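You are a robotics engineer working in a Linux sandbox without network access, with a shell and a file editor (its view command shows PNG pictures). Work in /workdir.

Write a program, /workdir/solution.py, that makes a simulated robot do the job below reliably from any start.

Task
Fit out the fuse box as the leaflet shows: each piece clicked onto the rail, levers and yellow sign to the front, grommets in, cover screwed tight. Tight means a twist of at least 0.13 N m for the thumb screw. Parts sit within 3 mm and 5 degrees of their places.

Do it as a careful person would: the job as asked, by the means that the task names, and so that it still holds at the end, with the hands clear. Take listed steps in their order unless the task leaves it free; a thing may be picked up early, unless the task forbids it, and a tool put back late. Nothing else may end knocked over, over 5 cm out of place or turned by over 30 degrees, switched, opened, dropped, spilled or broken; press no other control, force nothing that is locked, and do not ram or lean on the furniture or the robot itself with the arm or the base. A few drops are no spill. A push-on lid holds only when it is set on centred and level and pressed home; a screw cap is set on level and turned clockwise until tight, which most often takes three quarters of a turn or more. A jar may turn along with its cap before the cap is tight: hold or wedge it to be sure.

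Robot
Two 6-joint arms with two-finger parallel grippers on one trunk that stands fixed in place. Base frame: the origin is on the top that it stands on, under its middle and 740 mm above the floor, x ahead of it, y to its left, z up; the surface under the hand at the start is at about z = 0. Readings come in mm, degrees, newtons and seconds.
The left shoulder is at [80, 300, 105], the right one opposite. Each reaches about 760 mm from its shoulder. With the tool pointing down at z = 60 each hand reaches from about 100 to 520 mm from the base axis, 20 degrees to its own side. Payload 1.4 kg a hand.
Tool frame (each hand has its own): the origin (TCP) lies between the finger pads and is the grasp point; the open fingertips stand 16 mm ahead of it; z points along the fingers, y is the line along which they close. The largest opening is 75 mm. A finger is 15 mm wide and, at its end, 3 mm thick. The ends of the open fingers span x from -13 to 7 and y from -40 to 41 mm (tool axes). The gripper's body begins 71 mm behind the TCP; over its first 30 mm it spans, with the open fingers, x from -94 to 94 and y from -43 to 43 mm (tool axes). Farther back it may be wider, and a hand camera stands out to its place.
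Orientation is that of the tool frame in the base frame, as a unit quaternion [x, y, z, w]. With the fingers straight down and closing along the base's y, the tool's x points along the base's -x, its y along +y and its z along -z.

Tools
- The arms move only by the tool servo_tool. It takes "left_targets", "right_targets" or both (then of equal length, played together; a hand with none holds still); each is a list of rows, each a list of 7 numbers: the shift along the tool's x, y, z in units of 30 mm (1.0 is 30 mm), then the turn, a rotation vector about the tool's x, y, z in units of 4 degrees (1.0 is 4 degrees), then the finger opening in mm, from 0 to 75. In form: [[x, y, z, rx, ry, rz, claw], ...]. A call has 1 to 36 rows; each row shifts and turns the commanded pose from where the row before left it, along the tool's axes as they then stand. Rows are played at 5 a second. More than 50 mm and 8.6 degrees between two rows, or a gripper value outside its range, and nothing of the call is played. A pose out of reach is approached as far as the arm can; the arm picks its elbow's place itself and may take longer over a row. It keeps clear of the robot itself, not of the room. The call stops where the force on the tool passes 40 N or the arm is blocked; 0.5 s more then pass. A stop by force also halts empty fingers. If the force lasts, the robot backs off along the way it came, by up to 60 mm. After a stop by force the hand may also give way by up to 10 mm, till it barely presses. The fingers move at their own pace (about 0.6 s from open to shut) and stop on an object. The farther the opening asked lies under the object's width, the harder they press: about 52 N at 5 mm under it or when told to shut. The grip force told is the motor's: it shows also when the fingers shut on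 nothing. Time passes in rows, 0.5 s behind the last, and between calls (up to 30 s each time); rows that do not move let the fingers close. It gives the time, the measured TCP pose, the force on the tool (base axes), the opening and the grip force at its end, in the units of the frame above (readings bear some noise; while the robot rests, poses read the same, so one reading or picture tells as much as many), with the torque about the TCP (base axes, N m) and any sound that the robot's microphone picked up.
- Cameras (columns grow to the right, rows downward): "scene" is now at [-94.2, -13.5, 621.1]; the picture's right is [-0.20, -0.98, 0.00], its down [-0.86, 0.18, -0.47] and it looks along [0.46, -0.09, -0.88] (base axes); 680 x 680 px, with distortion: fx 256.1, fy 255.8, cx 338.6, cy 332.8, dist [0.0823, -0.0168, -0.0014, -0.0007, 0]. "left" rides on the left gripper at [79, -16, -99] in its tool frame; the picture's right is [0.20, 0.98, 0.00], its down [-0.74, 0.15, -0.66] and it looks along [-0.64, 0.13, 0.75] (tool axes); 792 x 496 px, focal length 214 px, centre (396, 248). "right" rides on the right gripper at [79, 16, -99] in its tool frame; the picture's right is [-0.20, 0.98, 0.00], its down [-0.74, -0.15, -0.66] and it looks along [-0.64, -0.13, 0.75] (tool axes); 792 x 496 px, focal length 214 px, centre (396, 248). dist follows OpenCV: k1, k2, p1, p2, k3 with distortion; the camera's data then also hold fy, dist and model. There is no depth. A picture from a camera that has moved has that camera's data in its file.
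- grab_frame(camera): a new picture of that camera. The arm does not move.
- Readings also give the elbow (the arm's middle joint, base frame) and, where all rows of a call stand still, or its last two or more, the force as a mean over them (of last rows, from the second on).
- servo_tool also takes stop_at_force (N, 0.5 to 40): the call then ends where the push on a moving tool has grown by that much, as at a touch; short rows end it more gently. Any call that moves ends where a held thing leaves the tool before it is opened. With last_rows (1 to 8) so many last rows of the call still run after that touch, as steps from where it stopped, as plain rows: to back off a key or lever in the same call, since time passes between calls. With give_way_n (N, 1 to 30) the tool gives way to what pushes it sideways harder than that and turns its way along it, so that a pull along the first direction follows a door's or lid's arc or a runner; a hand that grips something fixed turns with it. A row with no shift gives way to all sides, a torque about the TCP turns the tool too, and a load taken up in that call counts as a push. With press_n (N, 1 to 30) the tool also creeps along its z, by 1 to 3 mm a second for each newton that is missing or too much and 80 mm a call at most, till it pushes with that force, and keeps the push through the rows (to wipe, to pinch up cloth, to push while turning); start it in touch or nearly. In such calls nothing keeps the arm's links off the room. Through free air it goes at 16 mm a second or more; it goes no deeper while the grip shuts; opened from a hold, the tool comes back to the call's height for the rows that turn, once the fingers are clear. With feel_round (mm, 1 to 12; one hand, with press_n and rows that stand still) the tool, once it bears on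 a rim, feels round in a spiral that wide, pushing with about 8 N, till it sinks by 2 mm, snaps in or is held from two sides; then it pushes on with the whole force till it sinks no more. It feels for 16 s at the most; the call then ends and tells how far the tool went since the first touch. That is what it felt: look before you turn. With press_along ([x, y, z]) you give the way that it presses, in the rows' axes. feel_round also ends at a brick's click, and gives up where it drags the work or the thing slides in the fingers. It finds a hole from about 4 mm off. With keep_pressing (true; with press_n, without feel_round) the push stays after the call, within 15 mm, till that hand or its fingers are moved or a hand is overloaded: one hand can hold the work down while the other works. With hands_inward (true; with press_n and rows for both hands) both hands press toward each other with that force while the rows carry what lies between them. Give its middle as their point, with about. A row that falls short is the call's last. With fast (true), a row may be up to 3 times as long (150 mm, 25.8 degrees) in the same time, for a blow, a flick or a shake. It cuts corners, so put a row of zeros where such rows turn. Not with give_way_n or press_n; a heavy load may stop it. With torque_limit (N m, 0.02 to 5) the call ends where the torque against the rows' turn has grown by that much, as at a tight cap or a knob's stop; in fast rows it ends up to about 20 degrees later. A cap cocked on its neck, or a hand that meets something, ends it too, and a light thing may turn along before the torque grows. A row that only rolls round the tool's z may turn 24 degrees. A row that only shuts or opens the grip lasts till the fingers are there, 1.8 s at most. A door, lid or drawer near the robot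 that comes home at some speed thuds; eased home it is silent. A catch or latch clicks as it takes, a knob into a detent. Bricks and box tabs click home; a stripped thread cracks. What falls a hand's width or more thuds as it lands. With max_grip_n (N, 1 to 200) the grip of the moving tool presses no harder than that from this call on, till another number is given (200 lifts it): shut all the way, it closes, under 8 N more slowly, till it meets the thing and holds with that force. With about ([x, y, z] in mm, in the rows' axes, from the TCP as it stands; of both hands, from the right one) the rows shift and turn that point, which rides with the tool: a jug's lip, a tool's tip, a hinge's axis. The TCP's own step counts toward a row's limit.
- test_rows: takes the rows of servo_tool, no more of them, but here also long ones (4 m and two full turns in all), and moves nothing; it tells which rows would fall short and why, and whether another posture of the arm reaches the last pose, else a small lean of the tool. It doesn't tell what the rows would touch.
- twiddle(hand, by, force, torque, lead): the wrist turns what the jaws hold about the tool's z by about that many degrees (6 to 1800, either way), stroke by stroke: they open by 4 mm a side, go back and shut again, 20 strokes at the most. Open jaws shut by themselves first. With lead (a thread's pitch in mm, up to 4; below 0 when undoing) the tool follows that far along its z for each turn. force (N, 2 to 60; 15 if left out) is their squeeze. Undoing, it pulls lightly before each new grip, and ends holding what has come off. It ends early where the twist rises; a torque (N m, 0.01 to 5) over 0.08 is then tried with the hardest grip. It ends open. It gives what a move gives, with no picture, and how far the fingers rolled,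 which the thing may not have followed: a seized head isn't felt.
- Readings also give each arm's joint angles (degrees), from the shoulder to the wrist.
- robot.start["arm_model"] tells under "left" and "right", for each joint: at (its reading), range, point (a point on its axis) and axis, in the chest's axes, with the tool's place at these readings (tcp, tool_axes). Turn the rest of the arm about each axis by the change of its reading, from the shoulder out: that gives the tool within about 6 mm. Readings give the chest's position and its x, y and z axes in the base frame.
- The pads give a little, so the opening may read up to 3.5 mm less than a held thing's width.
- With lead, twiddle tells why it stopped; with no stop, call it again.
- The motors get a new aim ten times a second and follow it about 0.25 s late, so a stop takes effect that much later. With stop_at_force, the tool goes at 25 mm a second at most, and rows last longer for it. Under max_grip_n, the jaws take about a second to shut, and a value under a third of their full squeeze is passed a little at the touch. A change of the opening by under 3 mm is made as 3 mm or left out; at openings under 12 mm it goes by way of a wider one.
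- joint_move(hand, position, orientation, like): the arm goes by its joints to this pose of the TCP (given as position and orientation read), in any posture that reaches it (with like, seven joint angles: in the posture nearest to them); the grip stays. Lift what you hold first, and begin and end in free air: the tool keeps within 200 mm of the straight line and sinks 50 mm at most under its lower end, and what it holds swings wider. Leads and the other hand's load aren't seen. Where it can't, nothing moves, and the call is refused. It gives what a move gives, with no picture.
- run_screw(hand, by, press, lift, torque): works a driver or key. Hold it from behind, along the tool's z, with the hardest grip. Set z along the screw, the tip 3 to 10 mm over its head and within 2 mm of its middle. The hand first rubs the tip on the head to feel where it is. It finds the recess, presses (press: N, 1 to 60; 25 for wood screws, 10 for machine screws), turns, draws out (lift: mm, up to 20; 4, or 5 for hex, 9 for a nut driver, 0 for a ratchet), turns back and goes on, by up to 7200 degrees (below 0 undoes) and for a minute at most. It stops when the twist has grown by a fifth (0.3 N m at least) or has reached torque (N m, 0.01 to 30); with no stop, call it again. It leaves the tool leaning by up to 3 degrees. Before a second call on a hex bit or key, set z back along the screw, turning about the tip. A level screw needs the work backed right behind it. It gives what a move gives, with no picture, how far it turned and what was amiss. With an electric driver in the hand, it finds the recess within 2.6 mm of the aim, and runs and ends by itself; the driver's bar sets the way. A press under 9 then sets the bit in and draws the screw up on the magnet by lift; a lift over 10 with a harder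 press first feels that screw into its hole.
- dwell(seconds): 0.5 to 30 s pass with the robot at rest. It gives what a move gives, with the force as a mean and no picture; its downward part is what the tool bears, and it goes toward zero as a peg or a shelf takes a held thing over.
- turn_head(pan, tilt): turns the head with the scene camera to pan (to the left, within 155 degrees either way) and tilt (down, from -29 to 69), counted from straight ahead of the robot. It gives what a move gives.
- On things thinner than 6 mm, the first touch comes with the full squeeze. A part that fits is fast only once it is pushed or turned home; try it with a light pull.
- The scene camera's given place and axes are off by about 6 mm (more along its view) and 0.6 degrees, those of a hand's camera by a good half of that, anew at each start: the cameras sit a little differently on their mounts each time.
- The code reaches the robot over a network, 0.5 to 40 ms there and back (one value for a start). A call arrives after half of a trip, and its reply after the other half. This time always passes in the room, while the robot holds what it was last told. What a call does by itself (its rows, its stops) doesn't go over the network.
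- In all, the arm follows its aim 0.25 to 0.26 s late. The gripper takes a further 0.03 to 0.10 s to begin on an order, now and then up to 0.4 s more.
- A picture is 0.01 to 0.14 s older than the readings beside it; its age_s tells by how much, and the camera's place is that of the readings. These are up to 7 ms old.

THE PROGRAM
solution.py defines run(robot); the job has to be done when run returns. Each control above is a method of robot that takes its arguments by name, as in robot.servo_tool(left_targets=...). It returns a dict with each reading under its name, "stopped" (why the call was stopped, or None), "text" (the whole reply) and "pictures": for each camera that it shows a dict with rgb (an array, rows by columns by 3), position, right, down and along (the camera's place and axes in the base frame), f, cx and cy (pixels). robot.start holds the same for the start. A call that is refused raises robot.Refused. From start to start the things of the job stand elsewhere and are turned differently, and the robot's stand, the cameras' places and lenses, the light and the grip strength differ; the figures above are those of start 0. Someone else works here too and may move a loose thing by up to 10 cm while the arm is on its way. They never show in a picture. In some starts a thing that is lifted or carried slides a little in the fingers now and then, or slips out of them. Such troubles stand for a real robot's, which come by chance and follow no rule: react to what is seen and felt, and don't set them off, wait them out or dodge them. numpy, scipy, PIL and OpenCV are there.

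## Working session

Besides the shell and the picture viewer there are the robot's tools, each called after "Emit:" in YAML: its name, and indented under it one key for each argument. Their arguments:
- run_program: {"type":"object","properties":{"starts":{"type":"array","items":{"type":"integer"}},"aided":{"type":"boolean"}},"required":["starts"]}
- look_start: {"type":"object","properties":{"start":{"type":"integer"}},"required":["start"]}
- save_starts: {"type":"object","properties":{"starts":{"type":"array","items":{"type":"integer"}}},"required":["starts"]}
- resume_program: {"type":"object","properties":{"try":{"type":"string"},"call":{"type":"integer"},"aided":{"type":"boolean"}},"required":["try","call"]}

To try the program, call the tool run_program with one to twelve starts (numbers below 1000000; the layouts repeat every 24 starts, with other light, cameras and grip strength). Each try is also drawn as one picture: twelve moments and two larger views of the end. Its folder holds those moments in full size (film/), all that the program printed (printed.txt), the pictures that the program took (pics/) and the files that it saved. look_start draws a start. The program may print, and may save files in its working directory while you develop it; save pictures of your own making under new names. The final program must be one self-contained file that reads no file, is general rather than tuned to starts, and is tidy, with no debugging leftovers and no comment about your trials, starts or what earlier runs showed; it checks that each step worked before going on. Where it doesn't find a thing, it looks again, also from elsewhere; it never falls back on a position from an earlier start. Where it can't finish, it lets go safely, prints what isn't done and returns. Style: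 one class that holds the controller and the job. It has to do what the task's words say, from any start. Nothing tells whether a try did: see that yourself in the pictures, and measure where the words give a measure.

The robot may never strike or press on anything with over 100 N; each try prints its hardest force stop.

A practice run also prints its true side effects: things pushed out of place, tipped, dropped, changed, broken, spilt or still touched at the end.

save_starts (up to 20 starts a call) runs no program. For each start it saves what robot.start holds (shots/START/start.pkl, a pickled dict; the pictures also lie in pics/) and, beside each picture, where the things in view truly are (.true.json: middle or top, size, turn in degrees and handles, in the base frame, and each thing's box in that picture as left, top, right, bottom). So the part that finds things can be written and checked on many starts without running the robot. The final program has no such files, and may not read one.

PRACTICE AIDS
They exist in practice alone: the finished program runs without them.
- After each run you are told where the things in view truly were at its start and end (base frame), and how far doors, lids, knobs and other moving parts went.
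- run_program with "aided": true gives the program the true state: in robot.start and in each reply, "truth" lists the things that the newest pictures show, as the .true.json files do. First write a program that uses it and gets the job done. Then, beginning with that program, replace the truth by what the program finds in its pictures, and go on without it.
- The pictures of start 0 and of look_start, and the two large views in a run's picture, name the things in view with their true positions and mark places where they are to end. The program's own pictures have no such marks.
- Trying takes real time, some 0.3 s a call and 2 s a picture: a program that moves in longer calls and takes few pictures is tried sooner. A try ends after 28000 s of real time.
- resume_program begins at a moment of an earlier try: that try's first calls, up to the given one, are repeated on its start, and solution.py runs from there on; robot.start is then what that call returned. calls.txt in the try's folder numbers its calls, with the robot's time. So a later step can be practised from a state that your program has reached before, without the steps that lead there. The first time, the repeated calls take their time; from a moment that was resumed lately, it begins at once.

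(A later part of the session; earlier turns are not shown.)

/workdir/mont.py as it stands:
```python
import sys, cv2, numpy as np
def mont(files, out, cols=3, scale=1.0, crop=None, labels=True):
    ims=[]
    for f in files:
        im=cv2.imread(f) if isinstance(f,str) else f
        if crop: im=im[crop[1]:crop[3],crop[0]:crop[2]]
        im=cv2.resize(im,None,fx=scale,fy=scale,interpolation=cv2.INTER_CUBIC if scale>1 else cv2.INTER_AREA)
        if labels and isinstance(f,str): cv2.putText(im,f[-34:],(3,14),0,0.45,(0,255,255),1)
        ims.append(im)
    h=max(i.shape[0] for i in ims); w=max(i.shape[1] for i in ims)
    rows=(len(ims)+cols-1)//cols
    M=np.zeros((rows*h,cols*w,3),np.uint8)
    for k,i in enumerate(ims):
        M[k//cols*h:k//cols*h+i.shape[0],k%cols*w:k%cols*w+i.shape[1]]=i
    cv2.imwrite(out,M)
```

View /workdir/v/m0.png

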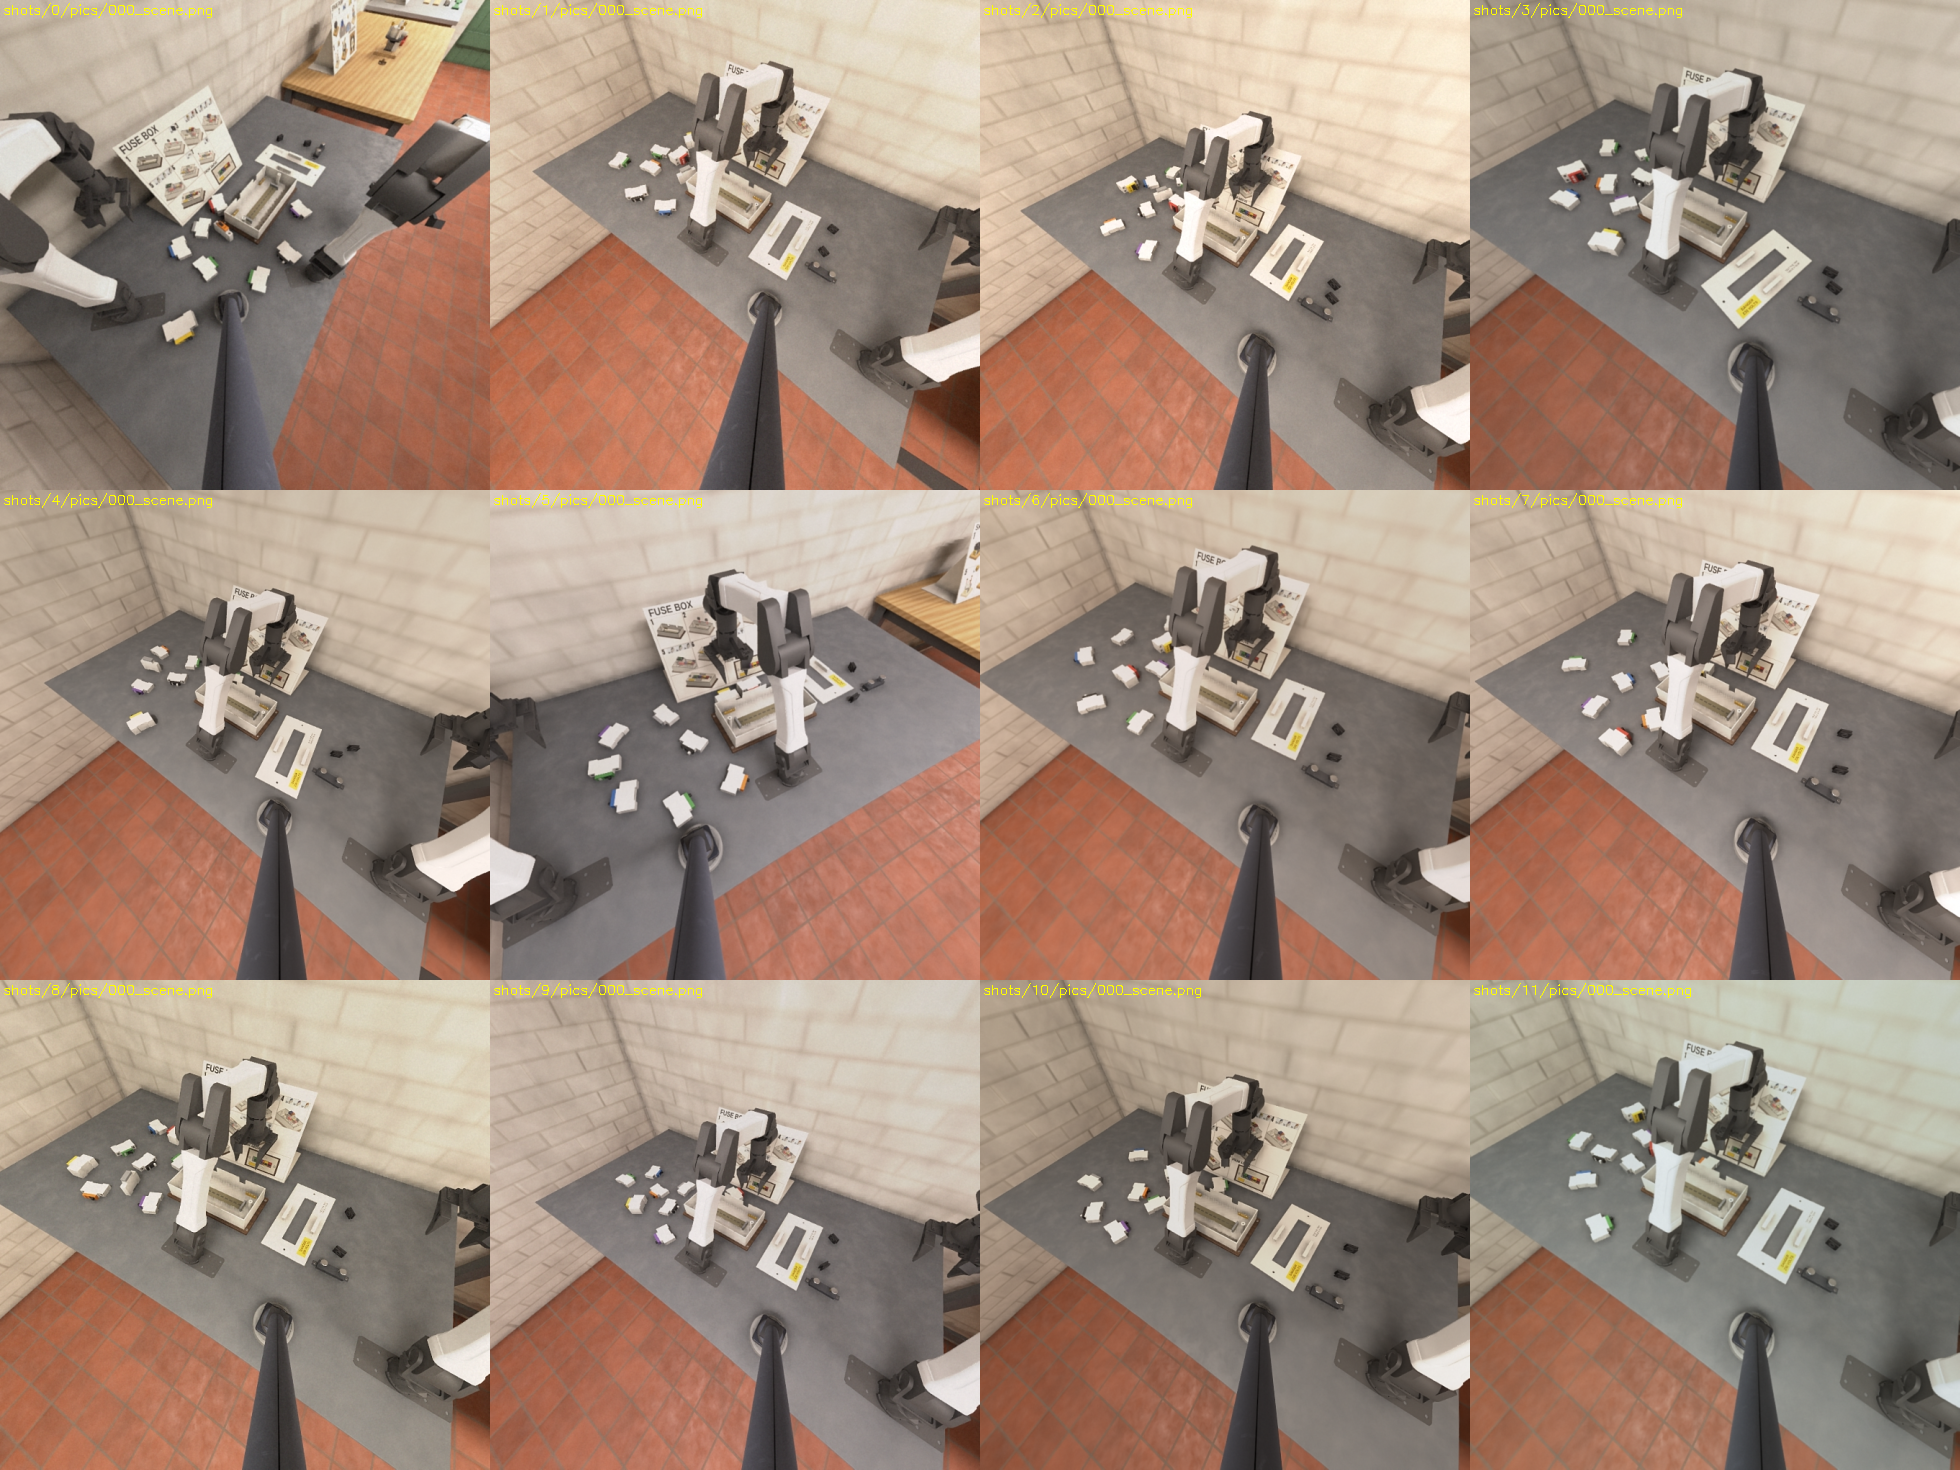

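View /workdir/v/a.png

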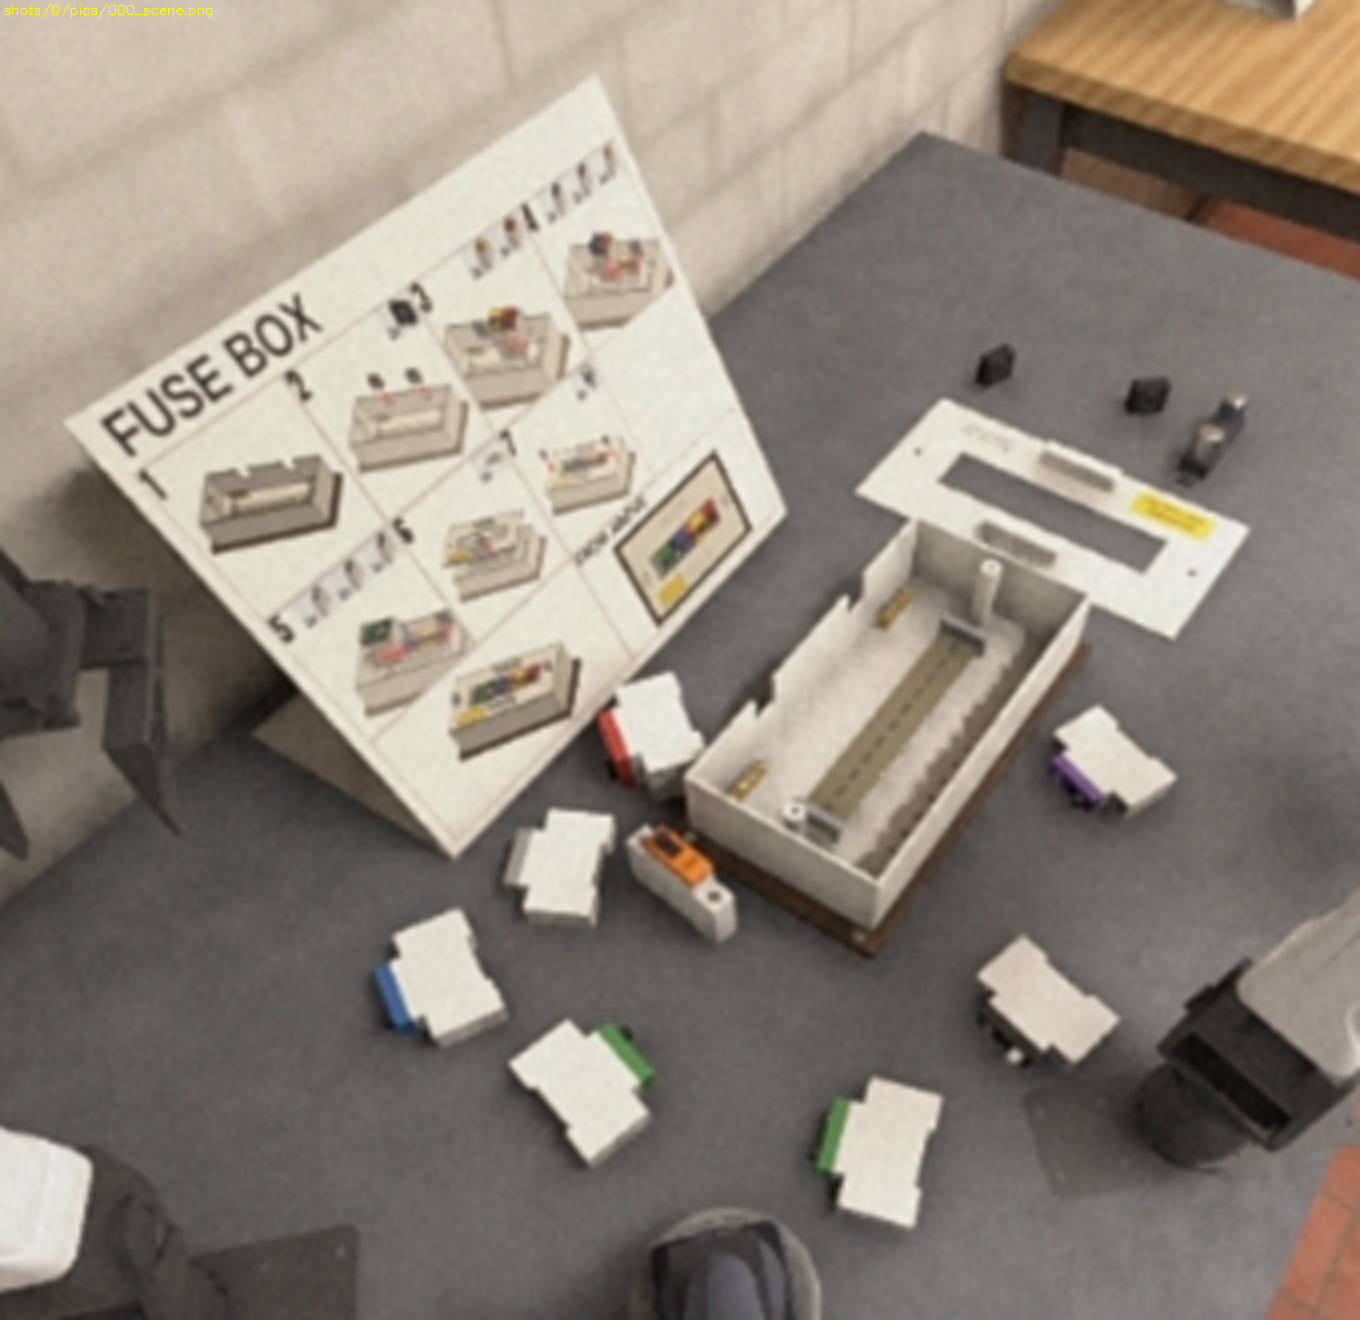

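View /workdir/v/m1.png

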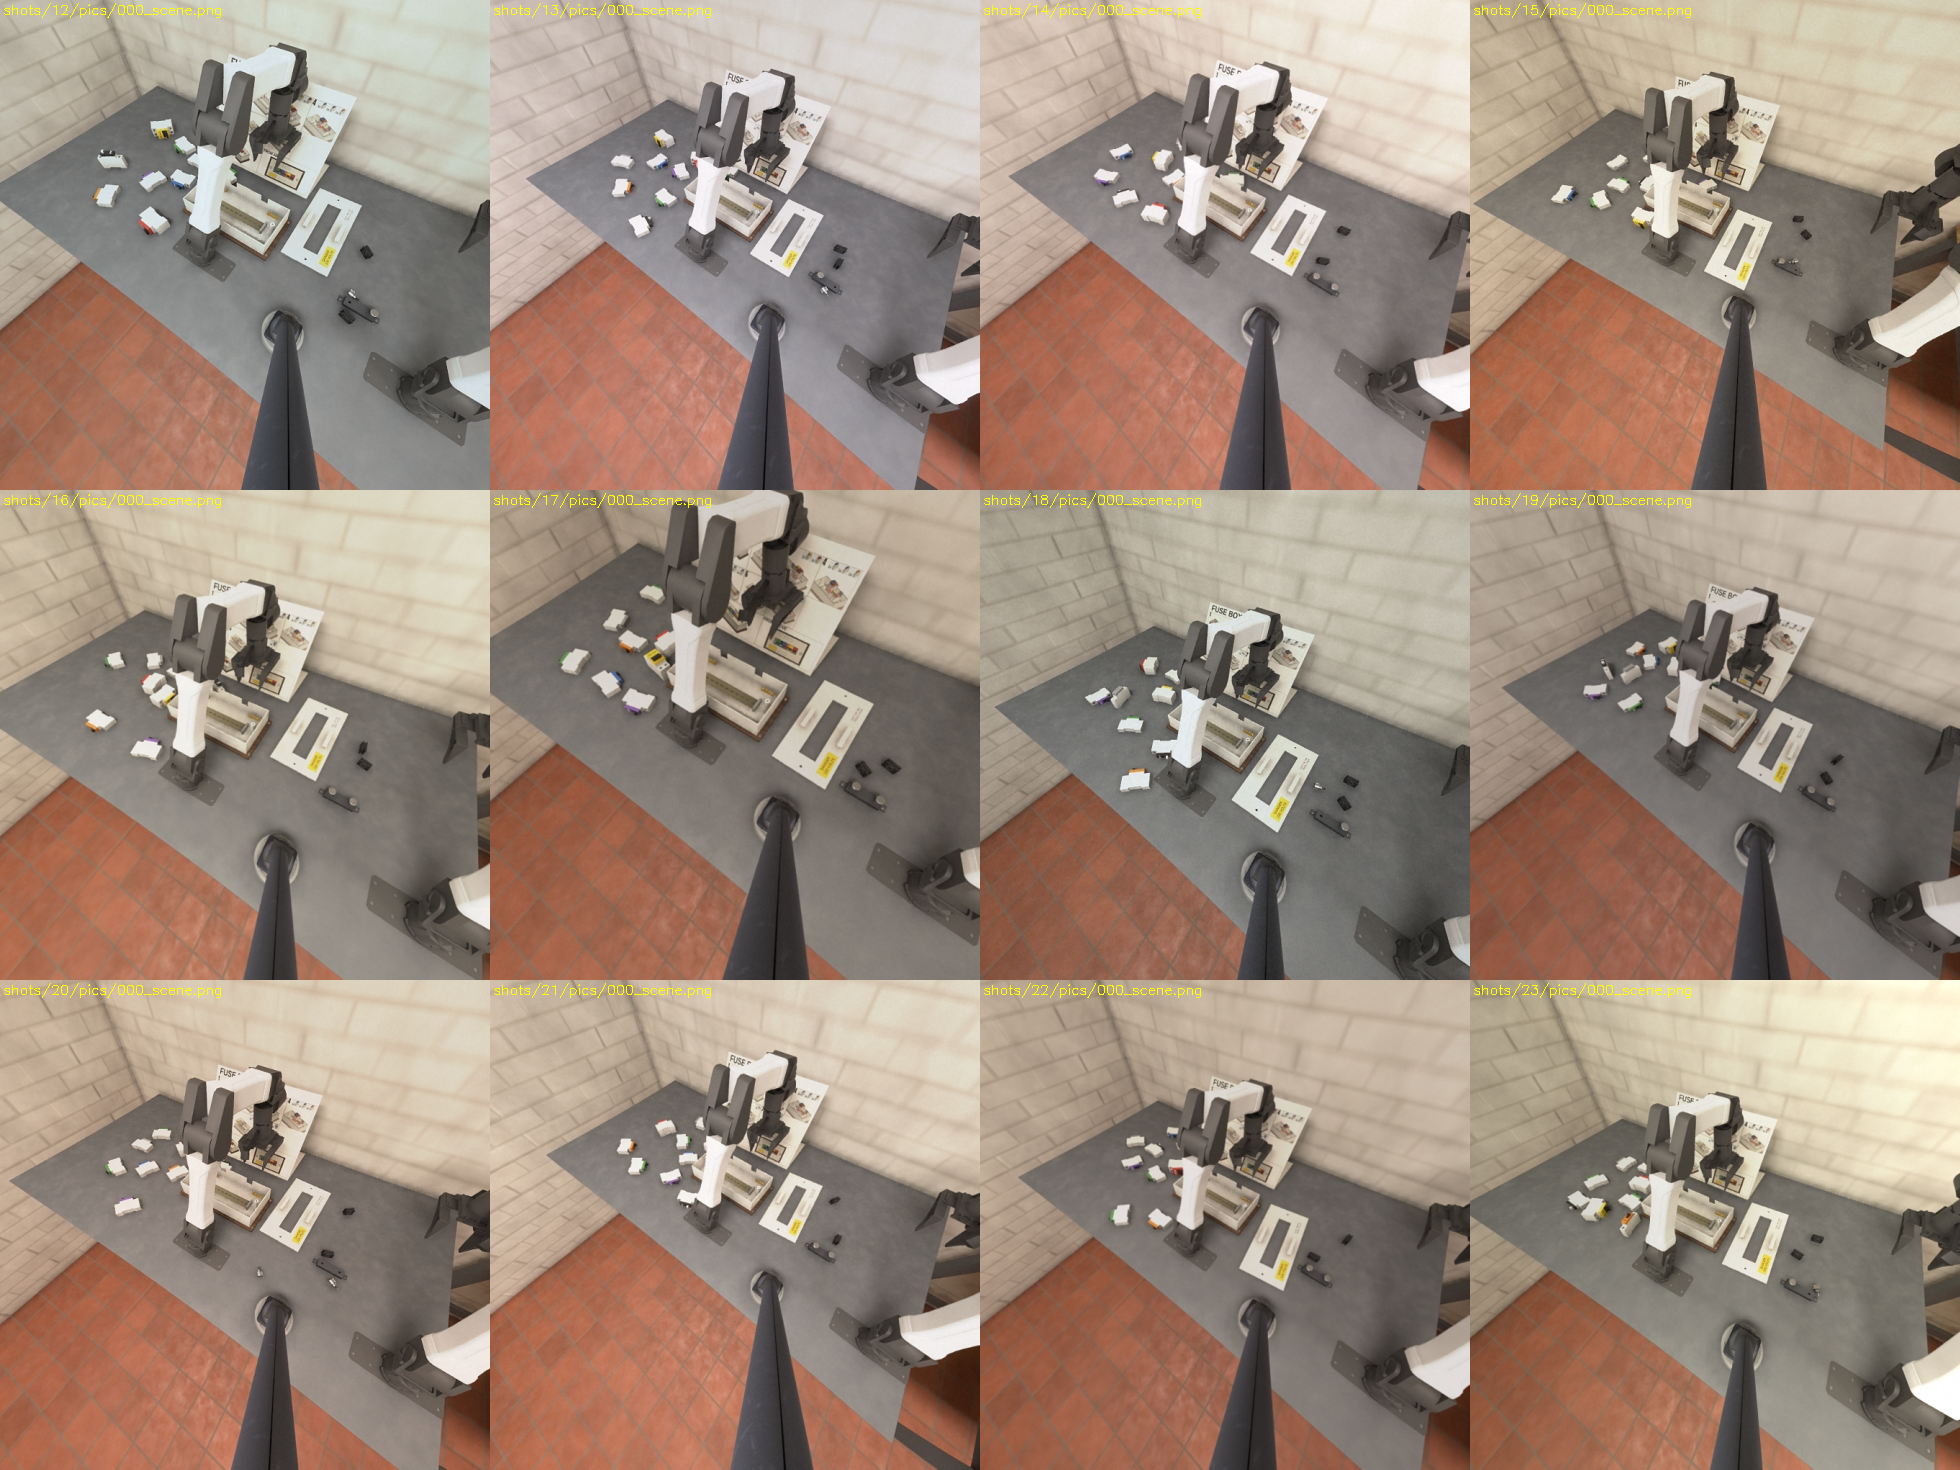

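```bash
cd /workdir; python3 -c "
import json,pickle
for s in range(24):
    d=json.load(open('shots/%d/pics/000_scene.true.json'%s))
    st=pickle.load(open('shots/%d/start.pkl'%s,'rb'))
    print('START',s,'L',st['left_position'],'R',st['right_position'],st['head pan, tilt'],st['scene' if 0 else 'pictures']['scene']['position'],st['pictures']['scene']['f'],st['pictures']['left']['f'])
    print('   '+'; '.join('%s %d,%d,%d y%d t%d'%(t['name'].replace(' ','')[:6],*t['centre'],t['yaw'],t['tilt']) for t in d['things']))
"
```

```text
START 0 L [304.9, 296.9, 129.4] R [159.6, -541.2, 123.2] [-11.6, 61.9] [-94.2 -13.5 621.1] 256.1 213.5
   cableg 707,-506,13 y84 t0; cableg 775,-383,13 y-67 t0; fusebo 595,-380,10 y44 t0; isolat 401,-7,18 y101 t90; tripsw -28,146,18 y-162 t90; cooker 272,-15,35 y126 t0; ringtr 320,-329,9 y114 t90; heater 236,154,9 y107 t90; shedtr 142,-222,9 y122 t90; lighti 152,57,9 y-59 t90; lighti 76,-99,9 y63 t90; blanki 311,66,9 y72 t90; thumbs 624,-525,19 y-45 t0; thumbs 663,-564,19 y-45 t0; leafle 552,57,133 y-45 t0
START 1 L [396.4, 296.8, 116.3] R [395.9, -296.9, 121.9] [36.9, 63.0] [-107.3   39.5  619.9] 256.4 213.5
   cableg 290,-65,13 y-117 t0; cableg 394,-54,13 y-104 t0; fusebo 273,69,10 y3 t0; isolat 338,661,18 y-94 t90; tripsw 462,697,18 y58 t90; cooker 223,728,9 y6 t90; ringtr 422,546,9 y-6 t90; heater 95,520,9 y-138 t90; shedtr 74,659,9 y-124 t90; lighti 163,855,9 y-72 t90; lighti 303,766,9 y-164 t90; blanki 268,558,31 y71 t0; thumbs 220,-63,19 y-90 t0; thumbs 220,-117,19 y-90 t0; leafle 579,400,133 y-90 t0
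START 2 L [397.1, 296.8, 127.8] R [396.8, -296.6, 121.9] [35.3, 53.8] [-97.4  44.4 631.4] 266.6 213.5
   cableg 331,-112,13 y63 t0; cableg 280,-120,13 y-117 t0; fusebo 349,54,10 y-3 t0; isolat 306,580,18 y180 t90; tripsw 268,853,18 y-97 t90; cooker 65,717,9 y69 t90; ringtr 60,514,9 y118 t90; heater 347,802,9 y150 t90; shedtr 201,675,9 y154 t90; lighti 473,777,9 y104 t90; lighti 449,663,9 y-131 t90; blanki 312,669,31 y-115 t0; thumbs 220,-63,19 y-90 t0; thumbs 220,-117,19 y-90 t0; leafle 490,384,133 y-88 t0
START 3 L [396.5, 296.5, 116.8] R [397.8, -296.4, 121.8] [33.1, 56.3] [-98.1  40.4 628.1] 329.7 213.5
   cableg 335,-82,13 y-92 t0; cableg 295,-104,13 y-104 t0; fusebo 230,88,10 y-17 t0; isolat 224,823,18 y-111 t90; tripsw 79,514,18 y18 t90; cooker 251,706,9 y125 t90; ringtr 217,591,9 y57 t90; heater 134,758,9 y6 t90; shedtr 343,619,9 y-176 t90; lighti 461,690,9 y-113 t90; lighti 410,837,9 y-54 t90; blanki 414,511,9 y-119 t90; thumbs 220,-63,19 y-90 t0; thumbs 220,-117,19 y-90 t0; leafle 579,400,133 y-90 t0
START 4 L [394.2, 296.5, 116.9] R [398.5, -296.9, 121.4] [35.4, 57.9] [-101.2   41.8  626. ] 252.9 213.5
   cableg 317,-79,13 y-64 t0; cableg 376,-119,13 y-58 t0; fusebo 236,59,10 y7 t0; isolat 536,690,18 y-35 t90; tripsw 0,601,18 y74 t90; cooker 348,870,9 y-3 t90; ringtr 120,750,9 y-165 t90; heater 396,550,35 y74 t0; shedtr 248,665,9 y-151 t90; lighti 385,683,9 y-58 t90; lighti 422,457,9 y25 t90; blanki 236,811,31 y17 t0; thumbs 220,-63,19 y-90 t0; thumbs 220,-117,19 y-90 t0; leafle 579,400,133 y-90 t0
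START 5 L [393.8, 297.1, 118.6] R [396.6, -296.7, 121.6] [-27.3, 55.9] [-93.9 -34.1 628.6] 308.4 213.5
   cableg 199,-675,13 y-82 t0; cableg 325,-784,13 y-21 t0; fusebo 386,-635,10 y3 t0; isolat 410,-367,18 y-177 t90; tripsw 409,-265,18 y0 t90; cooker 114,-154,9 y-136 t90; ringtr 439,133,9 y40 t90; heater 216,141,9 y74 t90; shedtr 288,-83,9 y124 t90; lighti 322,170,9 y170 t90; lighti 119,9,9 y-80 t90; blanki 435,-40,9 y113 t90; thumbs 220,-763,19 y-90 t0; thumbs 220,-817,19 y-90 t0; leafle 568,-314,133 y-92 t0
START 6 L [397.2, 296.7, 124.4] R [398.7, -296.9, 128.4] [33.3, 59.9] [-101.7   38.2  623.6] 301.4 213.5
   cableg 295,-101,13 y-75 t0; cableg 396,-80,13 y-121 t0; fusebo 374,72,10 y3 t0; isolat 201,654,18 y-9 t90; tripsw 410,650,18 y-103 t90; cooker 542,718,9 y-60 t90; ringtr 298,592,9 y-1 t90; heater 179,872,9 y142 t90; shedtr 45,676,9 y58 t90; lighti 72,490,9 y96 t90; lighti 425,516,9 y-7 t90; blanki 350,828,9 y-86 t90; thumbs 220,-63,19 y-90 t0; thumbs 220,-117,19 y-90 t0; leafle 579,415,133 y-90 t0
START 7 L [394.0, 296.1, 117.3] R [397.1, -296.5, 121.9] [35.3, 57.6] [-100.9   41.8  626.4] 305.5 213.5
   cableg 432,-84,13 y-72 t0; cableg 303,-111,13 y-70 t0; fusebo 378,64,10 y2 t0; isolat 13,487,18 y2 t90; tripsw 407,459,18 y-170 t90; cooker 127,462,9 y142 t90; ringtr 59,666,9 y103 t90; heater 205,664,9 y-19 t90; shedtr 331,588,9 y-22 t90; lighti 164,888,9 y43 t90; lighti 395,842,9 y-54 t90; blanki 506,688,9 y-47 t90; thumbs 220,-63,19 y-90 t0; thumbs 220,-117,19 y-90 t0; leafle 585,392,133 y-89 t0
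START 8 L [397.2, 296.6, 116.4] R [396.7, -297.2, 121.9] [29.3, 57.5] [-96.6  35.6 626.6] 294.3 213.5
   cableg 449,-86,13 y-139 t0; cableg 288,-95,13 y-107 t0; fusebo 347,52,10 y-2 t0; isolat 482,694,18 y90 t90; tripsw 146,873,18 y99 t90; cooker 85,741,9 y-160 t90; ringtr 143,544,9 y115 t90; heater 476,803,9 y163 t90; shedtr 287,687,9 y-94 t90; lighti 366,584,9 y84 t90; lighti 302,814,9 y-109 t90; blanki 172,651,31 y-72 t0; thumbs 220,-63,19 y-90 t0; thumbs 220,-117,19 y-90 t0; leafle 565,381,133 y-89 t0
START 9 L [397.3, 296.5, 116.5] R [396.4, -296.5, 121.8] [33.5, 52.4] [-94.7  43.2 633.3] 254.7 213.5
   cableg 297,-71,13 y-29 t0; cableg 427,-67,13 y-125 t0; fusebo 315,53,10 y1 t0; isolat 419,375,18 y-23 t90; tripsw 122,717,18 y125 t90; cooker 233,705,9 y177 t90; ringtr 72,500,9 y160 t90; heater 329,821,9 y-71 t90; shedtr 197,583,9 y-72 t90; lighti 414,522,9 y-95 t90; lighti 216,893,9 y3 t90; blanki 328,615,9 y90 t90; thumbs 220,-63,19 y-90 t0; thumbs 220,-117,19 y-90 t0; leafle 579,400,133 y-90 t0
START 10 L [398.0, 296.8, 122.9] R [396.4, -296.5, 122.3] [31.5, 57.2] [-97.7  38.1 627. ] 281.3 213.5
   cableg 257,-163,13 y-82 t0; cableg 362,-165,13 y-85 t0; fusebo 294,3,10 y-5 t0; isolat 329,535,18 y-132 t90; tripsw 454,637,18 y111 t90; cooker 190,607,9 y-65 t90; ringtr 23,548,9 y-19 t90; heater 358,770,9 y39 t90; shedtr 28,688,9 y128 t90; lighti 390,349,9 y-52 t90; lighti 181,521,9 y62 t90; blanki 133,814,9 y3 t90; thumbs 170,-113,19 y-90 t0; thumbs 170,-167,19 y-90 t0; leafle 529,350,133 y-90 t0
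START 11 L [396.0, 296.6, 117.2] R [396.2, -296.8, 122.2] [31.9, 57.6] [-98.4  38.3 626.5] 323.8 213.5
   cableg 407,-67,13 y-98 t0; cableg 343,-91,13 y-106 t0; fusebo 317,47,10 y-2 t0; isolat 383,585,18 y132 t90; tripsw 492,789,18 y-109 t90; cooker 414,393,9 y91 t90; ringtr 414,671,9 y-15 t90; heater 135,703,9 y44 t90; shedtr 250,735,9 y-168 t90; lighti 34,516,9 y-27 t90; lighti 257,864,9 y107 t90; blanki 270,618,9 y166 t90; thumbs 220,-63,19 y-90 t0; thumbs 220,-117,19 y-90 t0; leafle 579,400,133 y-90 t0
START 12 L [397.0, 296.2, 116.5] R [396.3, -296.7, 121.7] [34.1, 61.0] [-103.4   38.3  622.3] 311.6 213.5
   cableg 130,-120,13 y-104 t0; cableg 339,-100,13 y-131 t0; fusebo 356,42,10 y2 t0; isolat 55,502,18 y175 t90; tripsw 410,787,18 y-132 t90; cooker 52,717,9 y119 t90; ringtr 193,644,9 y79 t90; heater 250,552,9 y-172 t90; shedtr 171,803,35 y-143 t0; lighti 369,433,9 y-13 t90; lighti 388,666,9 y165 t90; blanki 367,556,9 y-3 t90; thumbs 194,-117,10 y78 t91; thumbs 170,-167,19 y-90 t0; leafle 529,350,133 y-90 t0
START 13 L [397.3, 296.5, 116.8] R [397.1, -297.0, 122.2] [36.1, 61.1] [-104.9   40.2  622.1] 266.0 213.5
   cableg 301,-96,13 y1 t0; cableg 356,-81,13 y98 t0; fusebo 315,91,10 y2 t0; isolat 409,600,18 y-147 t90; tripsw 410,839,18 y174 t90; cooker 102,747,9 y-50 t90; ringtr 305,635,9 y150 t90; heater 294,745,9 y-94 t90; shedtr 24,549,9 y-20 t90; lighti 156,576,9 y175 t90; lighti 434,468,9 y-174 t90; blanki 206,874,9 y21 t90; thumbs 220,-63,19 y-90 t0; thumbs 190,-102,10 y58 t91; leafle 579,400,133 y-90 t0
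START 14 L [395.7, 297.2, 116.8] R [396.7, -296.8, 121.9] [36.2, 61.1] [-104.9   40.2  622.2] 277.6 213.5
   cableg 288,-62,13 y-66 t0; cableg 436,-73,13 y-84 t0; fusebo 336,75,10 y3 t0; isolat 111,502,18 y21 t90; tripsw 321,684,18 y109 t90; cooker 278,565,9 y-100 t90; ringtr 114,791,9 y-158 t90; heater 255,850,9 y-106 t90; shedtr 98,660,9 y62 t90; lighti 424,378,9 y35 t90; lighti 435,509,9 y11 t90; blanki 469,689,9 y121 t90; thumbs 220,-63,19 y-90 t0; thumbs 220,-117,19 y-90 t0; leafle 579,400,133 y-90 t0
START 15 L [397.2, 296.7, 117.0] R [396.9, -296.4, 122.1] [28.2, 61.1] [-99.9  32.2 622.1] 252.1 213.5
   cableg 431,-66,13 y-68 t0; cableg 374,-112,13 y-123 t0; fusebo 225,88,10 y1 t0; isolat 423,537,18 y1 t90; tripsw 143,471,18 y-172 t90; cooker 458,648,9 y-2 t90; ringtr 424,349,9 y64 t90; heater 99,824,9 y-72 t90; shedtr 312,582,9 y92 t90; lighti 136,691,9 y149 t90; lighti 252,678,9 y4 t90; blanki 350,772,9 y-98 t90; thumbs 220,-63,19 y-90 t0; thumbs 248,-100,10 y-46 t91; leafle 584,374,133 y-91 t0
START 16 L [396.4, 296.4, 117.0] R [396.7, -296.6, 121.8] [30.3, 54.5] [-94.4  38.3 630.4] 307.6 213.5
   cableg 415,-105,13 y7 t0; cableg 360,-122,13 y-107 t0; fusebo 393,51,10 y-2 t0; isolat 294,665,18 y100 t90; tripsw 264,568,18 y-94 t90; cooker 67,689,9 y-179 t90; ringtr 79,477,9 y18 t90; heater 536,692,9 y126 t90; shedtr 396,430,35 y154 t0; lighti 316,897,9 y148 t90; lighti 413,628,9 y-97 t90; blanki 409,757,9 y-45 t90; thumbs 220,-63,19 y-90 t0; thumbs 220,-117,19 y-90 t0; leafle 585,384,133 y-91 t0
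START 17 L [398.7, 296.9, 123.3] R [396.6, -297.0, 122.4] [34.8, 63.0] [-105.9   37.6  620. ] 343.5 213.5
   cableg 273,-167,13 y-105 t0; cableg 229,-116,13 y58 t0; fusebo 285,9,10 y-1 t0; isolat 279,566,18 y81 t90; tripsw 189,522,35 y-12 t0; cooker 213,667,9 y-176 t90; ringtr 55,488,9 y-166 t90; heater 67,607,9 y-13 t90; shedtr 469,605,9 y75 t90; lighti 59,758,9 y110 t90; lighti 445,770,9 y6 t90; blanki 265,776,9 y-68 t90; thumbs 170,-113,19 y-90 t0; thumbs 170,-167,19 y-90 t0; leafle 530,331,133 y-92 t0
START 18 L [396.5, 296.5, 116.8] R [396.5, -296.3, 121.8] [35.2, 51.7] [-95.5  45.6 634.2] 305.5 213.5
   cableg 292,-102,13 y-127 t0; cableg 372,-99,13 y90 t0; fusebo 264,87,10 y0 t0; isolat 409,826,18 y125 t90; tripsw 319,631,18 y21 t90; cooker -1,438,9 y43 t90; ringtr 154,828,9 y-97 t90; heater 412,506,9 y7 t90; shedtr 123,445,9 y-142 t90; lighti 138,623,9 y34 t90; lighti 442,684,9 y-5 t90; blanki 197,751,31 y-75 t0; thumbs 301,-31,10 y14 t91; thumbs 220,-117,19 y-90 t0; leafle 577,413,133 y-89 t0
START 19 L [395.9, 296.2, 116.8] R [395.8, -296.9, 122.3] [36.4, 55.9] [-100.1   44.2  628.7] 287.7 213.5
   cableg 292,-89,13 y-128 t0; cableg 374,-95,13 y-18 t0; fusebo 318,85,10 y4 t0; isolat 406,622,18 y-63 t90; tripsw 493,747,18 y-98 t90; cooker 389,860,9 y-81 t90; ringtr 97,785,9 y-134 t90; heater 369,748,9 y-39 t90; shedtr 206,845,35 y-26 t0; lighti 142,624,9 y-99 t90; lighti 431,459,9 y-152 t90; blanki 246,738,31 y-94 t0; thumbs 220,-63,19 y-90 t0; thumbs 220,-117,19 y-90 t0; leafle 579,400,133 y-90 t0
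START 20 L [394.6, 296.5, 119.8] R [396.8, -296.6, 121.9] [31.4, 59.1] [-99.7  36.9 624.6] 273.8 213.5
   cableg 259,-66,13 y-73 t0; cableg 460,-74,13 y-55 t0; fusebo 372,87,10 y-2 t0; isolat 417,662,18 y58 t90; tripsw 397,559,18 y79 t90; cooker 280,601,9 y68 t90; ringtr 55,636,9 y56 t90; heater 231,723,9 y70 t90; shedtr 412,457,9 y9 t90; lighti 440,827,9 y32 t90; lighti 158,828,9 y155 t90; blanki 329,837,9 y7 t90; thumbs 92,92,10 y-138 t91; thumbs 176,-115,10 y150 t91; leafle 584,394,133 y-89 t0
START 21 L [397.2, 296.6, 117.8] R [396.2, -297.3, 122.7] [36.9, 62.8] [-107.1   39.7  620.2] 243.8 213.5
   cableg 295,-116,13 y6 t0; cableg 449,-43,13 y-32 t0; fusebo 342,84,10 y6 t0; isolat 348,818,18 y68 t90; tripsw 402,538,18 y-94 t90; cooker 152,862,9 y-52 t90; ringtr 140,568,9 y-120 t90; heater 275,595,9 y44 t90; shedtr 99,437,9 y-158 t90; lighti 340,683,9 y-45 t90; lighti 103,729,9 y-51 t90; blanki 500,706,9 y100 t90; thumbs 220,-63,19 y-90 t0; thumbs 220,-117,19 y-90 t0; leafle 580,407,133 y-88 t0
START 22 L [395.9, 296.5, 110.6] R [403.9, -296.6, 131.6] [35.2, 57.0] [-100.2   42.2  627.1] 267.8 213.5
   cableg 273,-63,13 y-89 t0; cableg 400,-130,13 y173 t0; fusebo 258,64,10 y8 t0; isolat 327,592,18 y-141 t90; tripsw 482,672,18 y-78 t90; cooker 76,467,9 y180 t90; ringtr 231,781,9 y-116 t90; heater 515,788,9 y-146 t90; shedtr 365,773,9 y-4 t90; lighti 238,653,9 y162 t90; lighti 11,602,9 y135 t90; blanki 352,897,9 y47 t90; thumbs 220,-63,19 y-90 t0; thumbs 220,-117,19 y-90 t0; leafle 568,396,133 y-89 t0
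START 23 L [396.6, 296.8, 115.8] R [396.9, -296.5, 121.6] [29.6, 52.6] [-92.   38.5 633. ] 277.8 213.5
   cableg 329,-54,13 y-100 t0; cableg 424,-95,13 y-80 t0; fusebo 334,84,10 y4 t0; isolat 330,613,18 y8 t90; tripsw 134,655,18 y-66 t90; cooker 141,501,35 y101 t0; ringtr 440,674,9 y-87 t90; heater 429,566,9 y-8 t90; shedtr 126,763,9 y175 t90; lighti 246,801,9 y70 t90; lighti 239,588,9 y-3 t90; blanki 397,781,9 y88 t90; thumbs 220,-63,19 y-90 t0; thumbs 243,-136,10 y24 t91; leafle 579,400,133 y-90 t0
```

Emit:
look_start:
  start: 3

```text
clock: 0.0
left_position: [396.5, 296.5, 116.8]
left_orientation: [0.0, 1.0, -0.003, -0.007]
left_ft_force: [-0.4, 0.3, 0.7]
left_wrist_torque: [-0.01, 0.0, -0.02]
left_width: 74.9
left_gripper_force: 0.1
left_joint angles: [0.4, 25.1, 0.0, 75.9, 79.8, 89.7, 0.4]
left_elbow: [191.8, 299.1, 344.2]
right_position: [397.8, -296.4, 121.8]
right_orientation: [0.0, 1.0, 0.003, -0.011]
right_ft_force: [0.5, 0.2, -0.5]
right_wrist_torque: [0.01, 0.01, -0.01]
right_width: 74.9
right_gripper_force: 0.0
right_joint angles: [0.4, 26.0, 0.0, 73.6, 81.7, 89.7, 0.4]
right_elbow: [196.0, -299.1, 341.9]
chest position: [-0.0, -0.0, 105.0]
chest axes: [[1.0, 0.0, 0.0], [0.0, 1.0, 0.0], [0.0, 0.0, 1.0]]
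head pan, tilt: [33.1, 56.3]
pictures: runs/003_start3/pics/000_scene.png, runs/003_start3/pics/000_right.png, runs/003_start3/pics/000_left.png
```

View /workdir/runs/003_start3/pics/000_left.png

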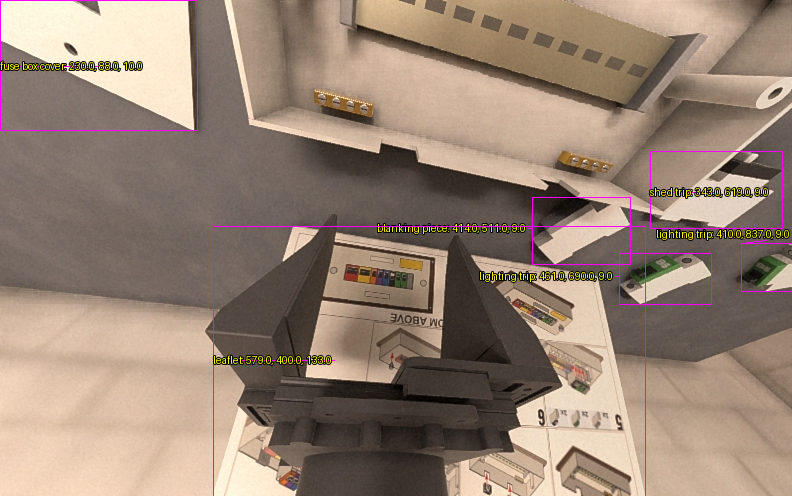

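```bash
cd /workdir; python3 -c "
from mont import *
mont(['shots/%d/pics/000_left.png'%i for i in [1,2,6,12]],'v/a.png',2,1.25)
"
```

```text
(no output)
```

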